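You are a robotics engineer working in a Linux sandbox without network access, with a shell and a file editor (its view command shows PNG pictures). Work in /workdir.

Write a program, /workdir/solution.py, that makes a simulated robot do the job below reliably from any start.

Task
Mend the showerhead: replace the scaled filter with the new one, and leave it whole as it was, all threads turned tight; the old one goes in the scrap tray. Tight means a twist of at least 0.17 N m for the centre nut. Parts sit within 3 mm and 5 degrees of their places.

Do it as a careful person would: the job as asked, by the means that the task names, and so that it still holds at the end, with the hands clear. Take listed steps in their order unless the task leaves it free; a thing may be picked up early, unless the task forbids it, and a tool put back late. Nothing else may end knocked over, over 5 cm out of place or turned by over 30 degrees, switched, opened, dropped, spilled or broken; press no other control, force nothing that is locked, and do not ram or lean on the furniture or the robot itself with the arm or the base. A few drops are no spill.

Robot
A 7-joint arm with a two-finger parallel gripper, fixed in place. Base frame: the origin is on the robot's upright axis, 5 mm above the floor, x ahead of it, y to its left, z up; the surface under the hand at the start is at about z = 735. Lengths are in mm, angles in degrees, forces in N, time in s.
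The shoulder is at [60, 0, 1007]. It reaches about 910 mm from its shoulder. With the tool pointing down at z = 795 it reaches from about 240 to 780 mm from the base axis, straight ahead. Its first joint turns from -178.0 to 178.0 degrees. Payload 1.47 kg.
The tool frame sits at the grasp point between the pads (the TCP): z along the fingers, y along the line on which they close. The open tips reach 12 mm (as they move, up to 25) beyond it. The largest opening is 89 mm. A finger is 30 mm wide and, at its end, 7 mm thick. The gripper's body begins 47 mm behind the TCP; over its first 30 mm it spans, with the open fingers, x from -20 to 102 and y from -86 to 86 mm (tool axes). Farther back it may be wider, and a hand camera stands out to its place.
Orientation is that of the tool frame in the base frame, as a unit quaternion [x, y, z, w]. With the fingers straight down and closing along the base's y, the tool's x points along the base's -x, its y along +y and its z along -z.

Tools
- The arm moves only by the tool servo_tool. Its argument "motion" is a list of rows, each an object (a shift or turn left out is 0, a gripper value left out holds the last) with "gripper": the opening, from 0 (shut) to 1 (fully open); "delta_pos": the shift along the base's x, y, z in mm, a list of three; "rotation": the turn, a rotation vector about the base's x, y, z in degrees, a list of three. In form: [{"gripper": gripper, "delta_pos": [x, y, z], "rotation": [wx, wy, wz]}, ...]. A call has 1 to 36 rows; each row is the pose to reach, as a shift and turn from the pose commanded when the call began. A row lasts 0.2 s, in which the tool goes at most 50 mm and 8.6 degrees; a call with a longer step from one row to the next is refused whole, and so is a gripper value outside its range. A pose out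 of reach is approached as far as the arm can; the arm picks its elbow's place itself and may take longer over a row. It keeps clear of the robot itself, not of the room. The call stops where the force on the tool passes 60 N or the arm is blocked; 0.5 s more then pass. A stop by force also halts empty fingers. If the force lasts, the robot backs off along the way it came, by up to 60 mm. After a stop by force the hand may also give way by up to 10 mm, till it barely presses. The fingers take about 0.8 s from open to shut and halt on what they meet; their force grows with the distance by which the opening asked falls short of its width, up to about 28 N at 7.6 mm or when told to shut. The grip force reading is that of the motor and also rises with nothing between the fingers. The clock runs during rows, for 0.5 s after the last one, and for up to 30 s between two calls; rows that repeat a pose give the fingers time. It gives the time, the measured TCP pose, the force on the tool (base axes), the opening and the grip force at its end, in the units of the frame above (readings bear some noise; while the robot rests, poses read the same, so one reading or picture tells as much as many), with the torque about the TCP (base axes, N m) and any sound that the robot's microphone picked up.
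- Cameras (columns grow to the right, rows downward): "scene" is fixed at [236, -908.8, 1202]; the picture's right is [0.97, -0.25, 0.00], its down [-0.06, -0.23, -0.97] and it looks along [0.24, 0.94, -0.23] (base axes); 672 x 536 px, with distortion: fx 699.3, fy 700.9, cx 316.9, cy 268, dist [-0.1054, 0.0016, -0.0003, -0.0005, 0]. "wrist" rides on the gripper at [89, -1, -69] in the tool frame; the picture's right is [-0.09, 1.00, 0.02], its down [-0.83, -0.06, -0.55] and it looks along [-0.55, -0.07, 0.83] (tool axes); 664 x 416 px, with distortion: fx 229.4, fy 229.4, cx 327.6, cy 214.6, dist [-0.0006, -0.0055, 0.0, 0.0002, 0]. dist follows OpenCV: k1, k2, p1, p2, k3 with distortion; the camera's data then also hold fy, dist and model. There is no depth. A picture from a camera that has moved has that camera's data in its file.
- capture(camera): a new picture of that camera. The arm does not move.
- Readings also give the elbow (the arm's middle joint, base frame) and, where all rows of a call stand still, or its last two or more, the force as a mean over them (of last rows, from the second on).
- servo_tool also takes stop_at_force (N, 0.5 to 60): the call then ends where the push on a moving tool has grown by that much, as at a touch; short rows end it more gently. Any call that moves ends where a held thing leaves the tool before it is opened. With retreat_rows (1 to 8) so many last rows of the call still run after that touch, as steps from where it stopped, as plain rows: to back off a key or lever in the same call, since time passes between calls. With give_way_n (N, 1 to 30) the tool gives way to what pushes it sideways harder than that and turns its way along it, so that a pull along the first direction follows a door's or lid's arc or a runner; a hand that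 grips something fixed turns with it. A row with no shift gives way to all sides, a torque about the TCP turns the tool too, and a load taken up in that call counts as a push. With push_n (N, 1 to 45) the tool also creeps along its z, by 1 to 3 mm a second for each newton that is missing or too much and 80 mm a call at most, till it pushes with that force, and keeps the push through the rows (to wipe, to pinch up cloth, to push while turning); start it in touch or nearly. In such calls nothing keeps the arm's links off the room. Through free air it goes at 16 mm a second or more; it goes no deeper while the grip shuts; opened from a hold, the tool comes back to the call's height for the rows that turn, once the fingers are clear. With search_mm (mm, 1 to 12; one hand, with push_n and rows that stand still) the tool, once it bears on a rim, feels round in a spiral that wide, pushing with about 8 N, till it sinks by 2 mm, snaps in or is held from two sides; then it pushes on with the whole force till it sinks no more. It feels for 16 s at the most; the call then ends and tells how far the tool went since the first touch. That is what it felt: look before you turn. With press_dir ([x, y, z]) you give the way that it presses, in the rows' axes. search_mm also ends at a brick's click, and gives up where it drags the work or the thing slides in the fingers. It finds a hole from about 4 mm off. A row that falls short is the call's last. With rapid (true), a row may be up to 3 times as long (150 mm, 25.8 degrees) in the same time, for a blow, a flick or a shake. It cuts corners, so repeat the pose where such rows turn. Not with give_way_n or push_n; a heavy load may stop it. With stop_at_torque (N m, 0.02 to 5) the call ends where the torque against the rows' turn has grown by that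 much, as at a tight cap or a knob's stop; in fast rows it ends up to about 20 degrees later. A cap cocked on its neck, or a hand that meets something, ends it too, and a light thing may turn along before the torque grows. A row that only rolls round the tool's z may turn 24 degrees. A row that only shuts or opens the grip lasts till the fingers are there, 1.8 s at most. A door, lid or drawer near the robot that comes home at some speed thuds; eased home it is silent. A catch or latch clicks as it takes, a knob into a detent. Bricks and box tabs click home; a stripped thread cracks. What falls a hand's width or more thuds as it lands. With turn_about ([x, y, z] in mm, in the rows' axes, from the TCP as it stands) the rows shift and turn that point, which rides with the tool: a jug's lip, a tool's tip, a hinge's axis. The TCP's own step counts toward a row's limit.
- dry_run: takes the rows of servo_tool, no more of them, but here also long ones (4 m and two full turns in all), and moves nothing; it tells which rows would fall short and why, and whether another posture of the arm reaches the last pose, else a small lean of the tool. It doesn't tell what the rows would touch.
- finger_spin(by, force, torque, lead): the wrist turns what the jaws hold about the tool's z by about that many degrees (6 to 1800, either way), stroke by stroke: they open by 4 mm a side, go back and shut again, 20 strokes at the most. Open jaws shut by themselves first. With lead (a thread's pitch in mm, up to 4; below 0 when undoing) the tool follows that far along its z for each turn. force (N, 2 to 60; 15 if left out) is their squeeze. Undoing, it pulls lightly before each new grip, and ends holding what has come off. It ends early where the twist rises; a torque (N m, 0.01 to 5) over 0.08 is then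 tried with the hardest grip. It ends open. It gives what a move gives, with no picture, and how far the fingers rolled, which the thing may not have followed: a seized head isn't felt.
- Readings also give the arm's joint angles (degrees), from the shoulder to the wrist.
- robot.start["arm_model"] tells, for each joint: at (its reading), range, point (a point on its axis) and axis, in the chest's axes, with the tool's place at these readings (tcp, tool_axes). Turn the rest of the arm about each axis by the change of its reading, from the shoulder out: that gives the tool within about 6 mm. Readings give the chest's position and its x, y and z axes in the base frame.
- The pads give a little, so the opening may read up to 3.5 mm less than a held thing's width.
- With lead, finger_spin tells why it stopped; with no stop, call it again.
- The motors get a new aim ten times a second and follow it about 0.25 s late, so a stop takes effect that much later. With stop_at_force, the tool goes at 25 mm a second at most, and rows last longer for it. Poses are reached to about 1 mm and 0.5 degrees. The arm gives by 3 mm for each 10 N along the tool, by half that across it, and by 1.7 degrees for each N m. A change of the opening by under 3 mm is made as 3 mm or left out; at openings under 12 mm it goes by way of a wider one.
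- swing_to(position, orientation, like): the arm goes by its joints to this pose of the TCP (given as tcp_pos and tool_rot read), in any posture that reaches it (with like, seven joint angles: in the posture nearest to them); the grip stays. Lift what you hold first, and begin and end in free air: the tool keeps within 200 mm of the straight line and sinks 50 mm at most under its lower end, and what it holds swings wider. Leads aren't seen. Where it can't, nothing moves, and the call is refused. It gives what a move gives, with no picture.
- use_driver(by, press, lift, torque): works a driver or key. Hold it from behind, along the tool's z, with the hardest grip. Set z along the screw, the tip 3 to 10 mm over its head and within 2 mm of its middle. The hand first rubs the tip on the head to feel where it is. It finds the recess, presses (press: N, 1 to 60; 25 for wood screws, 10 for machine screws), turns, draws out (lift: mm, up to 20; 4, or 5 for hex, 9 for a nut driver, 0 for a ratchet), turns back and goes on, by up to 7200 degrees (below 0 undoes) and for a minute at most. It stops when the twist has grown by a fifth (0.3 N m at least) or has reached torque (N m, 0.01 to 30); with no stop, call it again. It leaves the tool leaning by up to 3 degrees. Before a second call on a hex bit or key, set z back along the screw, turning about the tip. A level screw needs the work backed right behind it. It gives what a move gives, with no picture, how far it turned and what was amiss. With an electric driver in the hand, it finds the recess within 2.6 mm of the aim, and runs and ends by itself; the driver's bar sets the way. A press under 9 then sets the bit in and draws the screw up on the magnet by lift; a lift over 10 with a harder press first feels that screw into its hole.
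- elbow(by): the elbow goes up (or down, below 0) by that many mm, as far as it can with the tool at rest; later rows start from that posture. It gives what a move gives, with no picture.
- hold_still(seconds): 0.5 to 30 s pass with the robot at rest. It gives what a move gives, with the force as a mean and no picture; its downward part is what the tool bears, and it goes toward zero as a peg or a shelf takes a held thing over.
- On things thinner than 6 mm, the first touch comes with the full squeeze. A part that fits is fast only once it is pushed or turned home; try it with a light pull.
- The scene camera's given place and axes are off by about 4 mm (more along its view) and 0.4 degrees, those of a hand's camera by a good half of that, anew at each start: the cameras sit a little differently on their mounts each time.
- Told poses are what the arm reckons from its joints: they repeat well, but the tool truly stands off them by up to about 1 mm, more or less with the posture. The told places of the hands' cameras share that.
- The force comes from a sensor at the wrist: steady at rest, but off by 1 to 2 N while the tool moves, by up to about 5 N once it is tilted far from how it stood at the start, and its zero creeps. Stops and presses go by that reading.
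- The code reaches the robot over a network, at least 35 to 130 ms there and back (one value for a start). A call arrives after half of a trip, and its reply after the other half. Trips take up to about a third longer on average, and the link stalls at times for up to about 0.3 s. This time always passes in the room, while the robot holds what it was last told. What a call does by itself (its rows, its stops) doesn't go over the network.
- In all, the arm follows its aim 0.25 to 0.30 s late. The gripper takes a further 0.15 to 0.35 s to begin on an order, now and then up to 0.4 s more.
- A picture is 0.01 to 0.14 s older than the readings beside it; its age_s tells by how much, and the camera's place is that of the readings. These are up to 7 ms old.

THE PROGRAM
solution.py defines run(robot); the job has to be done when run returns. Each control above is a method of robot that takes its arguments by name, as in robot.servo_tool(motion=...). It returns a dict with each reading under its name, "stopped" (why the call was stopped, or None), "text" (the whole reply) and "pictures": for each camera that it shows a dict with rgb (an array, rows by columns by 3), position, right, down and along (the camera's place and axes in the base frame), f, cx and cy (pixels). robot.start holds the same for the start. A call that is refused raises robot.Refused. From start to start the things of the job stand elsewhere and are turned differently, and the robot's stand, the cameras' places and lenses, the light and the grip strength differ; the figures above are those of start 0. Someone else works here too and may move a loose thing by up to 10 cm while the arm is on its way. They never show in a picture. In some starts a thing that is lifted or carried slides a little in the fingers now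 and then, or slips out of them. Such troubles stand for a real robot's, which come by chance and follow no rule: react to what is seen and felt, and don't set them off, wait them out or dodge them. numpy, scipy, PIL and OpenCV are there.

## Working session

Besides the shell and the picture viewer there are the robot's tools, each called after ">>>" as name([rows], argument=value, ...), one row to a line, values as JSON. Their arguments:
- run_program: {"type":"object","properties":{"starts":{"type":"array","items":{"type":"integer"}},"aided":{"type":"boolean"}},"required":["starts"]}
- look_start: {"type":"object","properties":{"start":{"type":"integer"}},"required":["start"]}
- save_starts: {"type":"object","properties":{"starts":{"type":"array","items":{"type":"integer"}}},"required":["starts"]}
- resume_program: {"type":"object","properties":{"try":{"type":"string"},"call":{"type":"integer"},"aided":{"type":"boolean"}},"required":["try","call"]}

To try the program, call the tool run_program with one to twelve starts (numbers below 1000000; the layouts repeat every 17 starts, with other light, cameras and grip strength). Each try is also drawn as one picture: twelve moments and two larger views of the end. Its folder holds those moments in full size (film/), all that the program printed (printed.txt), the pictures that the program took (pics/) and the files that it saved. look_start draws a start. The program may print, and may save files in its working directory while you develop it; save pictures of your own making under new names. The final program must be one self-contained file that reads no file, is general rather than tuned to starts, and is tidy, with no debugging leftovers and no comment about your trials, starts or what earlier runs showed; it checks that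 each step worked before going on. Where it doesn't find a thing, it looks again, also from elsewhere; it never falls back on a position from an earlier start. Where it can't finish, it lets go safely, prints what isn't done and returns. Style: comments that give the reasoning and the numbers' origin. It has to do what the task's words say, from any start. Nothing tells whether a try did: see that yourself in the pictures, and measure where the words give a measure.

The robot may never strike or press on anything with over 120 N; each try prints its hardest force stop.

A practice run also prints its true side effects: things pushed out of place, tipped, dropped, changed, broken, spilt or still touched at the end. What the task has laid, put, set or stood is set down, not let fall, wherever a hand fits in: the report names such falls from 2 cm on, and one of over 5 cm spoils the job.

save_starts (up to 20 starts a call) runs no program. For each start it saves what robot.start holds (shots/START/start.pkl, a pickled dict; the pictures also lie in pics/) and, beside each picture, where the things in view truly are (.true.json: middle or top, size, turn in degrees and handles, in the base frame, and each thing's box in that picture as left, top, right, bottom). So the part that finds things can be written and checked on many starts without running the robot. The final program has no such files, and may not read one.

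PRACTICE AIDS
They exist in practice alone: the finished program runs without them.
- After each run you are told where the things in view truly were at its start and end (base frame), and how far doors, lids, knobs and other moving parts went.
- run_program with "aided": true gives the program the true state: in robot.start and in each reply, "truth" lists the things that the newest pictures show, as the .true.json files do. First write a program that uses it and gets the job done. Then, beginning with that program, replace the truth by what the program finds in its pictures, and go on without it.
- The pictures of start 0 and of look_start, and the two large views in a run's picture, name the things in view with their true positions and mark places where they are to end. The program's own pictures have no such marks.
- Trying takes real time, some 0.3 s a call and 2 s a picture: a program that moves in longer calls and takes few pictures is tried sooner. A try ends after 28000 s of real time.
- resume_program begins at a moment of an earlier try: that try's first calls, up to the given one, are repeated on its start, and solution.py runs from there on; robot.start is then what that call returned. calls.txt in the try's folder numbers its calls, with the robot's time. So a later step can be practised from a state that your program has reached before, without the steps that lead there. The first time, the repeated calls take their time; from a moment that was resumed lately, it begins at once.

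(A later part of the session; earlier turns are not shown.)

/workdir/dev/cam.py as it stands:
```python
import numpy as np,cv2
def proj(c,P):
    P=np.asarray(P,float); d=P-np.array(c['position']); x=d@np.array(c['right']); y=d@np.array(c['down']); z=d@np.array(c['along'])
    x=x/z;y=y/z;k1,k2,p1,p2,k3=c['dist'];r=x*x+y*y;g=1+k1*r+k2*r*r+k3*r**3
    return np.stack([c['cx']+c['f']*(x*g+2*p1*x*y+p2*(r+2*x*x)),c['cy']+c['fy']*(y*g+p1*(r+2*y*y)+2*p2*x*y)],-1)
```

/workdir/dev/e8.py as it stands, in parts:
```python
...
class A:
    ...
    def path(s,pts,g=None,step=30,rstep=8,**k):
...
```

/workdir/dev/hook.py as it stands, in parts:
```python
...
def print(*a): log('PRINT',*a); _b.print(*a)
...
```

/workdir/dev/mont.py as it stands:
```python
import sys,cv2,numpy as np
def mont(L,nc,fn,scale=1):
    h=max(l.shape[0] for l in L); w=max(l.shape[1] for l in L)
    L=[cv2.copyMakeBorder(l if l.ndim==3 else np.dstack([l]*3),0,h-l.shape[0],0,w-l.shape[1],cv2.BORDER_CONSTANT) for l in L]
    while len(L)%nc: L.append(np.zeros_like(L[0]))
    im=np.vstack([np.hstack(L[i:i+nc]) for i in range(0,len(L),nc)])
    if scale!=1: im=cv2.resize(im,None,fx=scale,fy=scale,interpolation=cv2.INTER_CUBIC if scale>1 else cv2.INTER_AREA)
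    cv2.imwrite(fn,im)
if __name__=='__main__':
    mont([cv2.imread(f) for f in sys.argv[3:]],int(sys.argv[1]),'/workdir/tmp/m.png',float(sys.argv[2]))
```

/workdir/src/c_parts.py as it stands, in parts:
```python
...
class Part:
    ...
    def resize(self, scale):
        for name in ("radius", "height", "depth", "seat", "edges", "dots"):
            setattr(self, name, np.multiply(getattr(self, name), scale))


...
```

```bash
cd /workdir && cat src/d_job.py | head -330
```

```text
# ---------------------------------------------------------------- the job

LOOKOUT_HEIGHT = 1180.0     # clears the tallest thing even where a swing sinks by 50
HOVER = 45.0                # this far over a grip the camera sees the whole part past the fingers
LEAN_COST = 12.0            # a degree of lean, in units of crowding: upright grips are the surest
PITCH = 1.0                 # the stud is M6
TIGHT = 0.34                # twice the twist asked for, and half of what the pads can give
ATTEMPTS = 6


def lookout(angle, span=510.0, roll=0.0, lean=0.0):
    return np.array([*(SHOULDER[:2] + span * unit(angle)), LOOKOUT_HEIGHT, angle + roll, lean])


class Job:
    def __init__(self, robot):
        self.arm = Arm(robot)
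        self.parts = self.nut, self.face, self.disc, self.scaled, self.new = head_parts()
        self.views, self.grey, self.room = [], None, None
        self.stud = self.handle = None          # the stud's axis at the spray face's top; the handle's direction
        self.held = self.in_hand = None         # the part in the fingers; its top's middle in the tool frame

    def steps(self):
        return [("look over the table", self.survey),
                ("measure the head", self.measure_head),
                ("take off the centre nut", self.take_off_nut),
                ("take off the spray face", lambda: self.move(self.face, self.park)),
                ("take off the spreader disc", lambda: self.move(self.disc, self.park)),
                ("scrap the scaled filter", lambda: self.move(self.scaled, self.scrap, self.scrap_place)),
                ("fit the new filter", lambda: self.move(self.new, self.fit, self.seat)),
                ("refit the spreader disc", lambda: self.move(self.disc, self.fit, self.seat)),
                ("refit the spray face", lambda: self.move(self.face, self.fit, self.seat)),
                ("screw the centre nut tight", lambda: self.move(self.nut, self.screw_on, self.seat))]

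    def seat(self, part):
        return self.stud + part.seat * UP

    def scrap_place(self, part):
        return np.append(self.room.tray[0], self.room.table + TRAY_FLOOR + part.height)

    def over_stud(self, part, gap):
        return self.stud + (STUD_TOP - FACE_TOP + gap + part.height) * UP

    def held_top(self):
        return self.arm.tcp + self.arm.tool.apply(self.in_hand)

    # ------------------------------------------------------------ looking round

    def look_from(self, lookouts):
        views = []
        for pose in lookouts:
            self.arm.circle_to(pose)
            views.append(self.arm.look())
        return views

    def look_again(self):
        """Fresh views from high up, from other places than those of the first survey."""
        angle = bearing(self.stud)
        if self.room:
            self.travel(lookout(angle), WIDEST)
        views = self.look_from([lookout(angle + by, 660, lean=25) for by in (-30, -15, 0, 15, 30)]
                               + [lookout(angle + by) for by in (25, -25, 0)])
        self.arm.swing_to(lookout(angle))
        return views

    def survey(self):
        """Find the head, the new filter and the tray, and map all else that stands there."""
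        arm = self.arm
        angle = bearing(arm.pose)
        if not arm.go(lookout(angle, min(distance(arm.pose), 540), arm.pose[3] - angle), grip=WIDEST):
            raise Trouble("the arm can't rise")
        arm.swing_to(lookout(angle))
        angles = np.arange(-60, 61, 20) * (1 if angle < 0 else -1)
        self.views = self.look_from([lookout(angle, 610, lean=15) for angle in angles])
        self.grey = table_grey(self.views)
        rig = find_rig(self.views, self.grey)
        if not rig:
            self.views += self.look_from([lookout(angle) for angle in -1.4 * angles])
            rig = find_rig(self.views, self.grey)
        if not rig:
            raise Trouble("the showerhead is not to be seen")
        # Views from either side, along the table, give the heights of things.
        angle = bearing(rig[0])
        self.views += self.look_from([lookout(angle + by, roll=-115 * np.sign(by))
                                      for by in (-10, -28, -46, 10, 28, 46)])
        arm.circle_to(lookout(angle))
        arm.swing_to(lookout(angle))
        middle, self.handle = find_rig(self.views, self.grey) or rig
        self.set_stud(np.append(middle, TABLE_GUESS + FACE_TOP), self.parts[:4])
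        for look in (lambda: self.views, self.look_again):
            views = look()
            tray = find_tray(views, self.grey, middle, 480, TABLE_GUESS)
            score, self.new.place = spot(views, self.grey, self.new, middle, 450,
                                         TABLE_GUESS + self.new.height + np.array([-8, 8]))
            if tray and score > 0.3:
                self.room = Room(self.views, self.grey, TABLE_GUESS, self.stud, self.handle, tray, self.parts)
                return
        raise Trouble(f"the {'new filter' if tray else 'scrap tray'} is not to be seen")

    def set_stud(self, stud, parts_on_it):
        self.stud = stud
        for part in parts_on_it:
            part.place = self.seat(part)

    def sight_face(self, rolls, lift, reach):
        """Sightings of the spray face, each from the lowest clear pose near a roll and at least lift over it."""
        sightings = []
        for roll in rolls:
            choices = [(by, lean, rise) for by in (0, -20, 20) for lean in LEANS for rise in range(0, 100, 15)]
            poses = [pose_holding([0, 0, lift], self.stud + rise * UP, bearing(self.stud) + roll + by, lean)
                     for by, lean, rise in choices]
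            crowding = self.room.crowding(poses, hand_balls(WIDEST))
            best = np.argmin(crowding + np.abs(choices) @ [0.5, 3, 1])
            if crowding[best] < MARGIN ** 2:
                self.travel(poses[best], WIDEST)
                view = self.arm.look()
                middle, size, score = fit_top(view, self.face, self.stud, reach, np.arange(0.82, 1.2, 0.025))
                if score > 0.28:
                    sightings.append((view, middle, size))
        return sightings

    def measure_head(self):
        """Find the stud by sight and its height by touch, well enough to take the nut."""
        arm, nut = self.arm, self.nut
        sightings = self.sight_face((-60, 0, 60), 125, 30)
        if sightings:
            self.stud = np.median([middle for _, middle, _ in sightings], axis=0)
        sightings += self.sight_face((120, 40, -40, -120), 70, 25)
        if len(sightings) < 2:
            raise Trouble("the spray face can't be made out")
        self.set_stud(calibrate(sightings, self.face.radius)[1], self.parts[:4])
        nut_top, face_top = self.touch_head(0, nut.seat + 12, nut.seat - 12), None
        if nut_top:
            self.stud[2] = nut_top - nut.height
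            face_top = self.touch_head(2 * nut.radius + 12, nut.seat + 5, -6)      # astride the nut
        if not face_top or nut_top - face_top < 0.8 * nut.height:
            raise Trouble("the head doesn't feel as it looks")
        arm.mount, stud, scale = calibrate(sightings, self.face.radius, face_top)
        for part in self.parts:
            part.resize(scale)
        self.set_stud(stud, self.parts[:4])
        table = face_top - scale * FACE_TOP
        nut.place[2], self.new.place[2] = nut_top, table + self.new.height
        for view in self.views:
            view.remount(arm.mount)
        self.room = Room(self.views, self.grey, table, stud, self.handle, self.room.tray, self.parts)

    def touch_head(self, opening, start, end):
        """The height at which the fingertips meet the head, between start and end over the face. Else None."""
        arm = self.arm
        lean, low, high = self.nut_stroke()
        level = tips_at(self.stud, opening, (low + high) / 2, lean)
        self.travel(raised(level, start + 8), opening)
        touched = arm.feel(raised(level, end), force=3, step=1)
        height = self.stud[2] + arm.tcp[2] - level[2]
        arm.go(raised(level, start + 8))
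        return height if touched else None

    def sighted(self, part, place, reach, least=0.35):
        """Where the part's top shows, within reach of place and at that height. Else None."""
        middle, _, score = fit_top(self.arm.look(), part, place, reach)
        return middle if score > least else None

    def search(self, part, misses):
        """Look for a part that isn't where it was: round that place at first, then from high up."""
        room = self.room
        tops = room.table + part.height + np.array([0, BOARD_TOP])

        def allowed(grid):
            others = [other.place for other in self.parts if other is not part]
            clear = np.all([distance(grid, place) > 12 for place in misses + others], axis=0)
            return clear & (room.at(ndimage.minimum_filter(room.heights, 5), grid) <= BOARD_TOP)

        for look, half in ((lambda: self.look_round(part.place), 200), (self.look_again, 470)):
            score, place = spot(look(), self.grey, part, part.place, half, tops, allowed)
            if score > 0.2:
                return place
        raise Trouble(f"the {part.name} is not to be seen")

    def look_round(self, place):
        """Three views of the table for some 15 cm round the place."""
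        views, angle = [], bearing(place)
        over = SHOULDER[:2] + min(distance(place), 640) * unit(angle)
        for roll in (-110, 0, 110):
            poses = raised(np.array([*over, self.room.table, angle + roll, 0]), np.arange(170, 430, 20))
            crowding = self.room.crowding(poses, self.balls(WIDEST))
            if crowding.min() < MARGIN ** 2:
                self.travel(poses[crowding.argmin()], None if self.held else WIDEST)
                views.append(self.arm.look())
        return views or [self.arm.look()]

    # ------------------------------------------------------------ carrying

    def balls(self, opening):
        """Balls that enclose the whole hand and what it holds."""
        balls = [hand_balls(opening), finger_balls(opening)]
        if self.held:
            rim = [(*(self.held.radius * unit(angle)), -self.held.height) for angle in range(0, 360, 60)]
            foot = self.in_hand + self.arm.tool.inv().apply(rim + [(0, 0, -self.held.height)])
            balls.append(np.column_stack([foot, np.zeros(len(foot))]))
        return np.vstack(balls)

    def travel(self, pose, opening=None):
        arm = self.arm
        if opening is not None and abs(opening - arm.opening) > 3:
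            arm.grip(opening)
        arrived = arm.go(*self.room.way(arm.pose, pose, self.balls(arm.opening)))
        self.check_held()
        if not arrived:
            arm.go(raised(arm.pose, 30))
            raise Mishap("the arm was stopped on its way")

    def check_held(self):
        """The fingers shut on nothing once a part has left them."""
        part = self.held
        if part and self.arm.opening < 2 * part.radius - 6:
            part.place, self.held = np.append(self.held_top()[:2], self.room.table + part.height), None
            if distance(part.place, self.stud) < 10:
                part.place = self.seat(part)
            self.arm.go(raised(self.arm.pose, 30))
            raise Mishap(f"the {part.name} slipped out of the fingers")

    def move(self, part, put, goal=None):
        """Take the part and put it; after a mishap, set it down and begin anew."""
        for attempt in range(ATTEMPTS):
            try:
                if attempt and self.held:
                    self.park(part)
                if not self.held:
                    self.take(part, goal)
                return put(part)
            except Mishap as mishap:
                print(f"Trying again: {mishap}.")
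        raise Trouble(f"{ATTEMPTS} attempts with the {part.name} failed")

    def choose_grip(self, part, goal):
        """The grip pose that is clearest both here and at the goal. The lean stays while a part is held."""
        liked = bearing(self.stud) + part.turned
        choices = []
        for lean in LEANS:
            onward, arrival = self.room.grip_heading(part, goal(part), lean, bearing(self.stud)) if goal else (0, None)
            cost, heading = self.room.grip_heading(part, part.place, lean, arrival + part.turned if goal else liked)
            choices.append((cost + onward + LEAN_COST * abs(lean), heading, lean))
        cost, heading, lean = min(choices)
        if cost > 1e5:
            raise Trouble(f"the {part.name} is out of reach")
        return part.grip_pose(part.place, heading, lean)

    def approach(self, part, goal):
        """Come over the part and see it from there, since it may have been moved. Gives the grip pose."""
        misses = []
        for _ in range(8):
            pose = self.choose_grip(part, goal)
            self.travel(raised(pose, HOVER), part.opening)
            seen = self.sighted(part, part.place, 18)
            if seen is None:
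                misses.append(part.place)
                part.place = self.search(part, misses)
                continue
            off, part.place = distance(seen, part.place), seen
            if off < 3:
                return part.grip_pose(seen, *pose[3:])
        raise Trouble(f"the {part.name} is not to be found")

    def take(self, part, goal):
        arm = self.arm
        pose = self.approach(part, goal)
        arm.go(raised(pose, part.depth + 8))
        if not arm.feel(pose, force=5, step=3):
            arm.grip(0)
            if abs(arm.opening - 2 * part.radius) < 4:
                # The black nut hardly shows between the black fingers.
                seen = part.place if part is self.nut else self.sighted(part, part.place, 3, least=0.2)
                if seen is not None:
                    return self.lift(part, seen)
            arm.grip(part.opening)
        arm.go(raised(pose, HOVER))
        raise Mishap(f"the fingers didn't get a proper hold of the {part.name}")

    def lift(self, part, top):
        """Lift the gripped part straight up, off the stud if it is on it."""
        arm = self.arm
        self.held, self.in_hand, part.place = part, arm.tool.inv().apply(top - arm.tcp), None
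        if part is self.nut:
            self.in_hand[1] = 0         # the fingers have centred it
        part.turned -= arm.pose[3]
        rise = self.over_stud(part, MARGIN)[2] - top[2] if distance(top, self.stud) < 10 else 25
        arm.go(raised(arm.pose, rise), step=8)
        self.check_held()

    def release(self, part):
        arm = self.arm
        part.place, self.held = self.held_top(), None
        part.turned += arm.pose[3]
        arm.grip(part.opening - 4)
        arm.go(raised(arm.pose, HOVER))

    def set_down(self, part, place, heading):
        """Lower the held part until it stands, and let go. Tells whether it did stand at that height."""
        arm = self.arm
        pose = pose_holding(self.in_hand, place, heading, arm.pose[4])
        self.travel(raised(pose, 35))
        touched = arm.feel(raised(pose, 6), step=4) or arm.feel(raised(pose, -8), force=3)
        self.check_held()
        if touched and arm.tcp[2] - pose[2] < 10:
            self.release(part)
            return True
        arm.go(raised(pose, 35))
        return False

    def park(self, part):
        shunned = []
        for _ in range(3):
            place, heading = self.room.parking_place(part, self.arm.pose[4], self.arm.pose[3], shunned)
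            if self.set_down(part, place, heading):
                part.place[2] = place[2]
                seen = self.sighted(part, part.place, 18)
                if seen is None:
                    raise Mishap(f"the {part.name} doesn't stand where it was put")
                part.place = seen
                return
            shunned.append(place)
        raise Trouble(f"the {part.name} can't be set down")

    def scrap(self, part):
        """Stand the part in the tray, after a look whether that is still where it was."""
        room, lean = self.room, self.arm.pose[4]
        for _ in range(3):
            cost, heading = room.grip_heading(part, self.scrap_place(part), lean, self.arm.pose[3])
            if cost > 1e5:
```

```bash
cd /workdir && cat src/d_job.py | tail -n +331
```

```text
                raise Mishap("the scrap tray is out of reach with this grip")
            self.travel(pose_holding(self.in_hand, self.scrap_place(part) + 60 * UP, heading, lean))
            tray = find_tray([self.arm.look()], self.grey, room.tray[0], 200, room.table)
            if tray and distance(tray[0], room.tray[0]) < 15:
                if not self.set_down(part, self.scrap_place(part), heading):
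                    raise Mishap(f"the {part.name} didn't reach the tray's floor")
                if self.sighted(part, part.place, 25, least=0.25) is None:
                    raise Mishap(f"the {part.name} doesn't show in the tray")
                return
            if not tray:
                self.park(part)
                tray = find_tray(self.look_again(), self.grey, self.stud, 480, room.table)
            if not tray:
                raise Trouble("the scrap tray is not to be seen")
            room.place_tray(tray)
            if not self.held:
                break
        raise Mishap("the scrap tray was moved")

    # ------------------------------------------------------------ work at the stud

    def steered(self, top):
        """The next pose on the held part's way to top. The arm settles up to 1 off, so aim by what it reads."""
        return self.arm.pose + np.append((top - self.held_top()) * [0.7, 0.7, 1], [0, 0])

    def line_up(self, part, heading):
        """Bring the held part to just over the stud's end."""
        arm = self.arm
        self.travel(pose_holding(self.in_hand, self.over_stud(part, MARGIN), heading, arm.pose[4]))
        if part is not self.nut:
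            seen = self.sighted(part, self.held_top(), 3, least=0.2)
            if seen is None or distance(seen, self.held_top()) > 0.8:       # the holes have 1.3 of play
                raise Mishap(f"the {part.name} has shifted in the fingers")
        for gap in (12, 8, 4):
            arm.go(self.steered(self.over_stud(part, gap)))

    def back_off(self, part, why):
        self.check_held()
        self.arm.go(raised(self.arm.pose, self.over_stud(part, MARGIN)[2] - self.held_top()[2]), step=8)
        raise Mishap(why)

    def fit(self, part):
        """Slide the held part down the stud onto its seat."""
        arm, aim, snags = self.arm, self.seat(part), 0
        self.line_up(part, self.room.grip_heading(part, aim, arm.pose[4], -part.turned)[1])
        while True:
            before = self.held_top()[2] - aim[2]
            touched = arm.feel(self.steered(aim + max(before - 8, -4) * UP), step=2 if before > 12 else 1)
            self.check_held()
            left = self.held_top()[2] - aim[2]
            if left < (1.5 if touched else -3):
                break
            if touched and before - left < 1:
                snags += 1
                if snags > 2:
                    self.back_off(part, f"the {part.name} sticks {left:.0f} mm over its seat")
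                arm.go(arm.pose, arm.pose, push_n=6, search_mm=3, press_dir=[0, 0, -1])
                aim[:2] = self.held_top()[:2]
        self.release(part)
        part.place = self.seat(part)
        seen = self.sighted(part, part.place, 6)
        if seen is None or distance(seen, self.stud) > 2.5:
            raise Mishap(f"the {part.name} doesn't sit in its place")

    def nut_stroke(self):
        """The lean and the two end headings with which the nut is best turned."""
        strokes = [(self.room.sweep(self.nut, lean), lean) for lean in LEANS]
        (_, low, high), lean = min(strokes, key=lambda stroke: stroke[0][0] + LEAN_COST * abs(stroke[1]))
        return lean, low, high

    def nut_pose(self, heading, lean):
        return self.nut.grip_pose(self.nut.place, heading, lean)

    def regrip_nut(self, heading, lean):
        """Let the nut go, turn back to the heading and take it again. Gives the force read while clear of it."""
        arm = self.arm
        arm.grip(self.nut.opening - 4)
        arm.roll_to(self.nut_pose(heading, lean))
        idle = arm.upward_force()
        arm.grip(0)
        if abs(arm.opening - 2 * self.nut.radius) > 4:
            arm.grip(self.nut.opening)
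            arm.go(raised(arm.pose, HOVER))
            raise Mishap("the centre nut is not on the stud")
        return idle

    def thread_holds(self, pose, idle):
        """Pull 3 up from the pose: a nut in its thread holds back with about 5, a free one comes along."""
        self.arm.go(raised(pose, 3))
        holds = self.arm.upward_force() < idle - 2
        if holds:
            self.arm.go(pose)
        return holds

    def unscrew(self):
        """Undo the nut stroke by stroke, rising with it, and lift it off."""
        arm, nut = self.arm, self.nut
        lean, low, high = self.nut_stroke()
        self.travel(raised(self.nut_pose(low, lean), 25), nut.opening - 4)
        if arm.feel(self.nut_pose(low, lean), step=3):
            raise Trouble("the fingers don't get down beside the centre nut")
        for _ in range(int(12 * 360 / (high - low))):          # the stud has room for 8 turns
            idle = self.regrip_nut(low, lean)
            arm.roll_to(self.nut_pose(high, lean))
            nut.place[2] = min(nut.place[2] + PITCH * (high - low) / 360, self.over_stud(nut, 0)[2])
            if not self.thread_holds(self.nut_pose(high, lean), idle):
                return self.lift(nut, nut.place)
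        raise Trouble("the centre nut doesn't come off")

    def take_off_nut(self):
        """With the nut gone all nozzles show, and the camera can be calibrated to a few tenths."""
        self.unscrew()
        self.move(self.nut, self.park)
        sightings = self.sight_face((-90, 90), 115, 8) + self.sight_face((120, 60, 0, -60, -120), 50, 8)
        if len(sightings) < 2:
            raise Trouble("the spray face can't be made out")
        self.arm.mount, stud, scale = calibrate(sightings, self.face.radius, self.stud[2])
        for part in self.parts:
            part.resize(scale)
        self.set_stud(stud, self.parts[1:4])
        self.room.table = stud[2] - scale * (stud[2] - self.room.table)
        for part in (self.nut, self.new):
            part.place[2] = self.room.table + part.height

    def screw_on(self, nut):
        """Start the held nut on its thread, turn it tight, and feel that it is down on the face."""
        arm = self.arm
        lean = arm.pose[4]
        _, low, high = self.room.sweep(nut, lean)
        self.line_up(nut, high)
        idle = arm.upward_force()
        if not arm.feel(self.steered(self.over_stud(nut, -6)), step=1):
            self.back_off(nut, "the centre nut missed the stud")
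        top = self.held_top()
        turn = [pose_holding(self.in_hand, top, heading, lean) for heading in np.arange(high, low - 1, -5)]
        arm.go(*turn, push_n=3, press_dir=[0, 0, -1])
        if not self.thread_holds(raised(arm.pose, 3 * GIVE), idle):
            self.back_off(nut, "the centre nut didn't catch its thread")
        self.release(nut)
        nut.place[:2] = self.stud[:2]
        twist = self.tighten()
        arm.grip(nut.opening)
        arm.go(raised(arm.pose, 30))
        top = self.touch_head(0, nut.seat + 10, nut.seat - 4)
        if not top:
            raise Mishap("the centre nut is not on the stud")
        nut.place[2] = top
        if top > self.seat(nut)[2] + 1.5:
            self.unscrew()
            raise Mishap("the centre nut jammed before it was down")
        print(f"The centre nut is down on the face and tight at {twist:.2f} N m.")

    def tighten(self):
        """Run the nut down until it resists, then turn in small steps. Gives the twist reached."""
        arm, nut = self.arm, self.nut
        lean, low, high = self.nut_stroke()
        self.travel(raised(self.nut_pose(high, lean), 25))
        arm.feel(self.nut_pose(high, lean), step=3)
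        firm = []
        for _ in range(int(12 * 360 / (high - low))):
            self.regrip_nut(high, lean)
            nut.place[2] = max(nut.place[2] - PITCH * (high - low) / 360, self.seat(nut)[2])
            while arm.pose[3] > low + 4:
                # The twist grows by 0.016 a degree once the nut bears, and a stop comes some 10 degrees late.
                if not firm and arm.roll_to(self.nut_pose(low, lean), turn=10, stop_at_torque=0.1):
                    break
                for _ in range(6):
                    arm.go(self.nut_pose(max(arm.pose[3] - 3, low - 4), lean))
                    twist = arm.twist()
                    firm += [twist] * (twist > 0.22)
                    # Slick pads may slide before the twist aimed at, but they have then held well over 0.17.
                    if twist > TIGHT or len(firm) > 15:
                        return twist
        raise Trouble("the centre nut doesn't get tight")

    def leave(self):
        """End with nothing in the fingers and the hand well over the work."""
        arm = self.arm
        try:
            if self.held:
                self.park(self.held)
        except Trouble:
            if self.held:
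                arm.feel(raised(arm.pose, self.room.table - arm.pose[2]), step=3)
        arm.grip(min(arm.opening + 14, WIDEST))
        poses = raised(arm.pose, np.arange(0, 130, 10))
        arm.go(poses[max(reachable(poses, 0).sum() - 1, 0)])


def run(robot):
    job = Job(robot)
    steps = job.steps()
    try:
        while steps:
            steps[0][1]()
            steps.pop(0)
        print("The showerhead is mended.")
    except (Trouble, robot.Refused) as trouble:
        print(f"Stopped: {trouble}. Not done: {', '.join(name for name, _ in steps)}.")
    job.leave()
```

```bash
cd /workdir && cut -c1-210 runs/016_start1/log.txt | grep -v '^twist' | head -120
```

```text
find_rig (array([540., 395.]), 273)
find_rig (array([535., 395.]), 273)
find_tray (array([664., 140.]), 100)
spot new filter (0.49581272375471924, array([506.5, 557. , 777.1])) true [507.0, 559.0, 778.0] tilt 0 yaw 5.0
fit_top pic15 sight_face/measure_head spray face [533.93 397.4  819.  ] off [-1.07  2.4 ] k 1.093 s 0.50 true [539.0, 398.0, 829.0] tilt 0 yaw -89.0
fit_top pic16 sight_face/measure_head spray face [537.07 393.71 819.  ] off [ 2.07 -1.29] k 1.099 s 0.68 true [539.0, 398.0, 829.0] tilt 0 yaw -89.0
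fit_top pic17 sight_face/measure_head spray face [541.79 395.25 819.  ] off [6.79 0.25] k 1.083 s 0.44 true [539.0, 398.0, 829.0] tilt 0 yaw -89.0
fit_top pic18 sight_face/measure_head spray face [545.5  399.08 819.  ] off [8.43 3.83] k 1.121 s 0.52 true [539.0, 398.0, 829.0] tilt 0 yaw -89.0
fit_top pic19 sight_face/measure_head spray face [540.28 392.05 819.  ] off [ 3.21 -3.2 ] k 1.121 s 0.55 true [539.0, 398.0, 829.0] tilt 0 yaw -89.0
fit_top pic20 sight_face/measure_head spray face [531.84 395.47 819.  ] off [-5.24  0.22] k 1.128 s 0.64 true [539.0, 398.0, 829.0] tilt 0 yaw -89.0
fit_top pic21 sight_face/measure_head spray face [534.08 404.4  819.  ] off [-3.    9.15] k 1.122 s 0.43 true [539.0, 398.0, 829.0] tilt 0 yaw -89.0
calibrate [-2.54  1.23  0.71  0.03 -0.06 -0.04] [538.25 398.27 830.92] 1.0257456177198576
touch_head 844.5413601349978 (0.0, -50.253802751262256, 119.74619724873774)
touch_head 829.2442985457673 (0.0, -50.253802751262256, 119.74619724873774)
calibrate [-2.53  0.31  1.79  0.05 -0.06 -0.04] [538.25 398.28 829.25] 1.0279631808078094
release centre nut [418.26 457.64 762.03] over table -2.97 over seat [-119.99   59.36  -82.12] in hand [ 0.96  0.   15.77] t 336.4
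fit_top pic22 sighted/park centre nut [417.03 457.12 765.  ] off [-1.23 -0.52] k 1.000 s 0.48 true [419.0, 457.0, 765.0] tilt 0 yaw 124.0
fit_top pic23 sight_face/take_off_nut spray face [538.46 398.45 829.25] off [0.21 0.17] k 1.003 s 0.45 true [539.0, 398.0, 829.0] tilt 0 yaw -89.0
fit_top pic24 sight_face/take_off_nut spray face [538.42 398.46 829.25] off [0.17 0.19] k 1.001 s 0.61 true [539.0, 398.0, 829.0] tilt 0 yaw -89.0
fit_top pic25 sight_face/take_off_nut spray face [538.49 398.56 829.25] off [0.24 0.29] k 0.999 s 0.66 true [539.0, 398.0, 829.0] tilt 0 yaw -89.0
fit_top pic26 sight_face/take_off_nut spray face [538.52 398.29 829.25] off [0.27 0.01] k 0.996 s 0.63 true [539.0, 398.0, 829.0] tilt 0 yaw -89.0
fit_top pic27 sight_face/take_off_nut spray face [538.46 398.34 829.25] off [0.22 0.07] k 0.999 s 0.74 true [539.0, 398.0, 829.0] tilt 0 yaw -89.0
fit_top pic28 sight_face/take_off_nut spray face [538.39 398.44 829.25] off [0.14 0.16] k 1.004 s 0.65 true [539.0, 398.0, 829.0] tilt 0 yaw -89.0
fit_top pic29 sight_face/take_off_nut spray face [538.54 398.39 829.25] off [0.29 0.11] k 0.998 s 0.62 true [539.0, 398.0, 829.0] tilt 0 yaw -89.0
calibrate [-2.49  0.16  1.53  0.09 -0.03 -0.04] [538.49 398.42 829.25] 1.0013867642325813
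choose_grip spray face [538.49 398.42 835.11  39.78   0.  ] roll 0
fit_top pic30 sighted/approach spray face [538.78 398.26 829.25] off [ 0.3  -0.16] k 1.000 s 0.74 true [539.0, 398.0, 829.0] tilt 0 yaw -89.0
fit_top pic31 sighted/take spray face [539.19 397.56 829.25] off [ 0.4  -0.71] k 1.000 s 0.51 true [539.0, 398.0, 829.0] tilt 0 yaw -88.0
release spray face [310.39 439.96 778.65] over table -0.16 over seat [-228.1    41.53  -50.6 ] in hand [-0.11  0.08  6.15] t 403.2
fit_top pic32 sighted/park spray face [310.42 440.34 778.8 ] off [0.03 0.39] k 1.000 s 0.60 true [311.0, 440.0, 779.0] tilt 0 yaw -88.0
choose_grip spreader disc [538.49 398.42 840.48  39.78   0.  ] roll 0
fit_top pic33 sighted/approach spreader disc [538.35 398.12 824.82] off [-0.14 -0.3 ] k 1.000 s 0.58 true [539.0, 398.0, 825.0] tilt 0 yaw -89.0
fit_top pic34 sighted/take spreader disc [539.45 397.82 824.82] off [ 1.1 -0.3] k 1.000 s 0.38 true [539.0, 398.0, 825.0] tilt 0 yaw -89.0
release spreader disc [347.15 529.32 759.02] over table 0.08 over seat [-191.34  130.9   -65.8 ] in hand [ 0.36  0.34 16.58] t 432.5
fit_top pic35 sighted/park spreader disc [346.72 529.71 758.94] off [-0.42  0.39] k 1.000 s 0.74 true [347.0, 530.0, 759.0] tilt 0 yaw -89.0
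choose_grip scaled filter [538.49 398.42 827.21  19.78   0.  ] roll -20
fit_top pic36 sighted/approach scaled filter [538.58 398.08 815.87] off [ 0.09 -0.34] k 1.000 s 0.59 true [539.0, 398.0, 816.0] tilt 0 yaw -89.0
fit_top pic37 sighted/take scaled filter [539.4  397.48 815.87] off [ 0.82 -0.6 ] k 1.000 s 0.25 true [539.0, 398.0, 816.0] tilt 0 yaw -88.0
find_tray (array([662., 138.]), 100)
release scaled filter [664.8  139.38 781.97] over table 4.09 over seat [ 126.31 -259.04  -33.9 ] in hand [ 0.25  0.41 10.74] t 463.2
fit_top pic39 sighted/scrap scaled filter [664.63 140.14 781.97] off [-0.17  0.76] k 1.000 s 0.69 true [665.0, 140.0, 782.0] tilt 0 yaw -88.0
choose_grip new filter [503.25 557.58 791.08 -10.22   8.  ] roll -62
fit_top pic40 sighted/approach new filter [506.39 558.48 777.88] off [-0.11  1.48] k 1.000 s 0.61 true [507.0, 559.0, 778.0] tilt 0 yaw 5.0
fit_top pic41 sighted/take new filter [506.91 557.45 777.88] off [ 0.52 -1.03] k 1.000 s 0.40 true [507.0, 558.0, 778.0] tilt 0 yaw 5.0
fit_top pic42 sighted/line_up new filter [538.18 397.79 882.28] off [-0.83  0.44] k 1.000 s 0.38 true [539.0, 398.0, 882.0] tilt 0 yaw 5.0
PRINT Trying again: the new filter has shifted in the fingers.
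release new filter [544.81 133.45 777.78] over table -0.10 over seat [   6.32 -264.97  -38.09] in hand [ 1.68  0.11 13.69] t 501.0
fit_top pic43 sighted/park new filter [544.32 133.75 777.88] off [-0.49  0.29] k 1.000 s 0.61 true [545.0, 134.0, 778.0] tilt 0 yaw 5.0
choose_grip new filter [544.32 133.75 789.22  39.78   0.  ] roll 24
fit_top pic44 sighted/approach new filter [544.5  133.81 777.88] off [0.18 0.07] k 1.000 s 0.62 true [545.0, 134.0, 778.0] tilt 0 yaw 5.0
fit_top pic45 sighted/take new filter [545.24 133.29 777.88] off [ 0.74 -0.52] k 1.000 s 0.39 true [545.0, 133.0, 778.0] tilt 0 yaw 5.0
fit_top pic46 sighted/line_up new filter [539.09 397.09 882.08] off [-0.06 -0.28] k 1.000 s 0.37 true [539.0, 397.0, 882.0] tilt 0 yaw 5.0
release new filter [538.67 398.78 815.78] over table 37.90 over seat [ 0.19  0.35 -0.09] in hand [-0.05 -0.19 11.62] t 540.2
fit_top pic47 sighted/fit new filter [538.35 398.36 815.87] off [-0.13 -0.06] k 1.000 s 0.50 true [539.0, 398.0, 816.0] tilt 0 yaw 5.0
choose_grip spreader disc [346.72 529.71 774.6   39.78   0.  ] roll -22
fit_top pic48 sighted/approach spreader disc [346.59 529.56 758.94] off [-0.13 -0.14] k 1.000 s 0.74 true [347.0, 530.0, 759.0] tilt 0 yaw -89.0
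fit_top pic49 sighted/take spreader disc [347.41 529.7  758.94] off [0.82 0.14] k 1.000 s 0.49 true [347.0, 529.0, 759.0] tilt 0 yaw -89.0
fit_top pic50 sighted/line_up spreader disc [537.39 397.05 864.44] off [-0.82 -0.75] k 1.000 s 0.45 true [538.0, 397.0, 865.0] tilt 0 yaw -89.0
PRINT Trying again: the spreader disc has shifted in the fingers.
release spreader disc [346.44 530.11 759.04] over table 0.10 over seat [-192.05  131.69  -65.78] in hand [ 1.38  0.04 16.86] t 573.4
fit_top pic51 sighted/park spreader disc [345.87 529.68 758.94] off [-0.57 -0.43] k 1.000 s 0.73 true [346.0, 530.0, 759.0] tilt 0 yaw -89.0
choose_grip spreader disc [345.87 529.68 774.6   39.78   0.  ] roll -22
fit_top pic52 sighted/approach spreader disc [345.87 529.33 758.94] off [ 0.   -0.35] k 1.000 s 0.74 true [346.0, 530.0, 759.0] tilt 0 yaw -89.0
fit_top pic53 sighted/take spreader disc [346.51 529.64 758.94] off [0.64 0.32] k 1.000 s 0.49 true [346.0, 529.0, 759.0] tilt 0 yaw -90.0
fit_top pic54 sighted/line_up spreader disc [538.07 396.88 862.84] off [ 0.06 -1.17] k 1.000 s 0.44 true [538.0, 397.0, 863.0] tilt 0 yaw -90.0
PRINT Trying again: the spreader disc has shifted in the fingers.
release spreader disc [346.11 529.94 759.14] over table 0.20 over seat [-192.38  131.52  -65.68] in hand [ 1.02 -0.45 15.06] t 603.5
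fit_top pic55 sighted/park spreader disc [346.11 529.29 758.94] off [-0.01 -0.65] k 1.000 s 0.73 true [346.0, 529.0, 759.0] tilt 0 yaw -90.0
choose_grip spreader disc [346.11 529.29 774.6   39.78   0.  ] roll -22
fit_top pic56 sighted/approach spreader disc [346.1  529.29 758.94] off [-0.01 -0.01] k 1.000 s 0.74 true [346.0, 529.0, 759.0] tilt 0 yaw -90.0
fit_top pic57 sighted/take spreader disc [346.93 529.54 758.94] off [0.83 0.26] k 1.000 s 0.49 true [346.0, 529.0, 759.0] tilt 0 yaw -90.0
fit_top pic58 sighted/line_up spreader disc [538.05 396.97 863.13] off [-0.85 -0.66] k 1.000 s 0.43 true [538.0, 397.0, 863.0] tilt 0 yaw -90.0
PRINT Trying again: the spreader disc has shifted in the fingers.
release spreader disc [346.93 529.84 759.04] over table 0.10 over seat [-191.56  131.42  -65.78] in hand [ 1.12  0.04 15.86] t 633.4
fit_top pic59 sighted/park spreader disc [346.16 529.59 758.94] off [-0.77 -0.25] k 1.000 s 0.73 true [346.0, 530.0, 759.0] tilt 0 yaw -90.0
choose_grip spreader disc [346.16 529.59 774.6   39.78   0.  ] roll -22
fit_top pic60 sighted/approach spreader disc [346.12 529.42 758.94] off [-0.04 -0.17] k 1.000 s 0.73 true [346.0, 530.0, 759.0] tilt 0 yaw -90.0
fit_top pic61 sighted/take spreader disc [346.66 529.32 758.94] off [ 0.54 -0.1 ] k 1.000 s 0.49 true [346.0, 529.0, 759.0] tilt 0 yaw -90.0
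fit_top pic62 sighted/line_up spreader disc [538.25 396.99 863.04] off [-0.78 -0.82] k 1.000 s 0.43 true [539.0, 397.0, 863.0] tilt 0 yaw -90.0
PRINT Trying again: the spreader disc has shifted in the fingers.
release spreader disc [347.06 530.42 758.54] over table -0.40 over seat [-191.43  132.    -66.28] in hand [ 1.1  -0.21 15.66] t 664.9
fit_top pic63 sighted/park spreader disc [346.74 529.75 758.94] off [-0.32 -0.67] k 1.000 s 0.73 true [347.0, 530.0, 759.0] tilt 0 yaw -90.0
choose_grip spreader disc [346.74 529.75 774.6   39.78   0.  ] roll -22
fit_top pic64 sighted/approach spreader disc [346.81 529.5  758.94] off [ 0.07 -0.25] k 1.000 s 0.74 true [347.0, 530.0, 759.0] tilt 0 yaw -90.0
fit_top pic65 sighted/take spreader disc [347.83 529.23 758.94] off [ 1.02 -0.27] k 1.000 s 0.49 true [347.0, 529.0, 759.0] tilt 0 yaw -91.0
fit_top pic66 sighted/line_up spreader disc [538.2  396.91 863.34] off [-0.33 -1.04] k 1.000 s 0.44 true [538.0, 397.0, 863.0] tilt 0 yaw -91.0
PRINT Trying again: the spreader disc has shifted in the fingers.
release spreader disc [346.73 529.63 759.24] over table 0.30 over seat [-191.75  131.2   -65.58] in hand [ 0.93 -0.02 15.26] t 694.9
fit_top pic67 sighted/park spreader disc [346.08 529.42 758.94] off [-0.65 -0.21] k 1.000 s 0.73 true [346.0, 530.0, 759.0] tilt 0 yaw -91.0
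choose_grip spreader disc [346.08 529.42 774.6   39.78   0.  ] roll -22
fit_top pic68 sighted/approach spreader disc [345.94 529.47 758.94] off [-0.14  0.05] k 1.000 s 0.74 true [346.0, 530.0, 759.0] tilt 0 yaw -91.0
fit_top pic69 sighted/take spreader disc [346.97 529.27 758.94] off [ 1.03 -0.2 ] k 1.000 s 0.49 true [346.0, 529.0, 759.0] tilt 0 yaw -91.0
fit_top pic70 sighted/line_up spreader disc [538.44 397.68 863.34] off [-0.42 -0.32] k 1.000 s 0.43 true [539.0, 398.0, 863.0] tilt 0 yaw -91.0
release spreader disc [538.56 398.7  824.94] over table 66.00 over seat [0.07 0.28 0.12] in hand [ 0.84 -0.16 15.86] t 725.3
fit_top pic71 sighted/fit spreader disc [537.82 397.94 824.82] off [-0.67 -0.48] k 1.000 s 0.57 true [538.0, 398.0, 825.0] tilt 0 yaw -91.0
choose_grip spray face [310.42 440.34 784.67  39.78   0.  ] roll -21
fit_top pic72 sighted/approach spray face [310.04 440.2  778.8 ] off [-0.38 -0.14] k 1.000 s 0.63 true [311.0, 440.0, 779.0] tilt 0 yaw -88.0
fit_top pic73 sighted/take spray face [311.   440.04 778.8 ] off [ 0.96 -0.16] k 1.000 s 0.48 true [311.0, 440.0, 779.0] tilt 0 yaw -88.0
fit_top pic74 sighted/line_up spray face [538.95 398.58 882.9 ] off [-0.24  0.23] k 1.000 s 0.45 true [539.0, 398.0, 883.0] tilt 0 yaw -88.0
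release spray face [538.99 398.85 829.5 ] over table 50.70 over seat [0.51 0.43 0.26] in hand [0.83 0.08 5.29] t 762.9
fit_top pic75 sighted/fit spray face [538.52 398.75 829.25] off [0.03 0.33] k 1.000 s 0.73 true [539.0, 399.0, 829.0] tilt 0 yaw -88.0
choose_grip centre nut [417.03 457.12 777.41  39.78   0.  ] roll -12
fit_top pic76 sighted/approach centre nut [418.57 456.35 764.91] off [ 1.54 -0.77] k 1.000 s 0.60 true [419.0, 457.0, 765.0] tilt 0 yaw 124.0
release centre nut [538.36 398.42 850.91] over table 86.00 over seat [-0.13 -0.    6.73] in hand [ 0.18  0.   12.49] t 797.7
touch_head 843.9413601349979 (0.0, -50.212974734970345, 119.78702526502965)
PRINT The centre nut is down on the face and tight at 0.35 N m.
PRINT The showerhead is mended.
```

```bash
cd /workdir && cat dev/data.py && cat > dev/t11.py <<'EOF'
import sys; sys.path.insert(0,'dev')
from data import *
import cv2, numpy as np, glob
run=sys.argv[1]
files=sorted(glob.glob(run+'/pics/*.png'))
ims=[]
for i in map(int,sys.argv[2:]):
    im=cv2.imread(files[i]); print(files[i])
    ims.append(cv2.resize(im[170:330,260:440],None,fx=4,fy=4,interpolation=cv2.INTER_CUBIC))
cv2.imwrite('tmp/m.png',np.hstack(ims))
EOF
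python3 dev/t11.py runs/016_start1 49 50
```

```text
import glob,pickle,cv2,numpy as np,sys
sys.path.insert(0,'/workdir/dev')
from mont import mont
from cam import proj
def load(d,tags=None):
    S=pickle.load(open(d+'/shots.pkl','rb')); F=sorted(glob.glob(d+'/pics/*.png'),key=lambda f:(int(f.split('/')[-1].split('_')[0]),f))
    assert len(F)>=len(S),(len(F),len(S))
    out=[]
    for s,f in zip(S,F):
        s['file']=f
        if tags is None or s['tag'].startswith(tags):
            s['pic']['rgb']=cv2.imread(f)[...,::-1].copy(); out.append(s)
    return out
def runs(*pats): return [d for p in pats for d in sorted(glob.glob('/workdir/runs/'+p+'*'),key=lambda d:(d.split('_start')[0],int(d.split('_start')[1])))]
runs/016_start1/pics/409_wrist.png
runs/016_start1/pics/413_wrist.png
```

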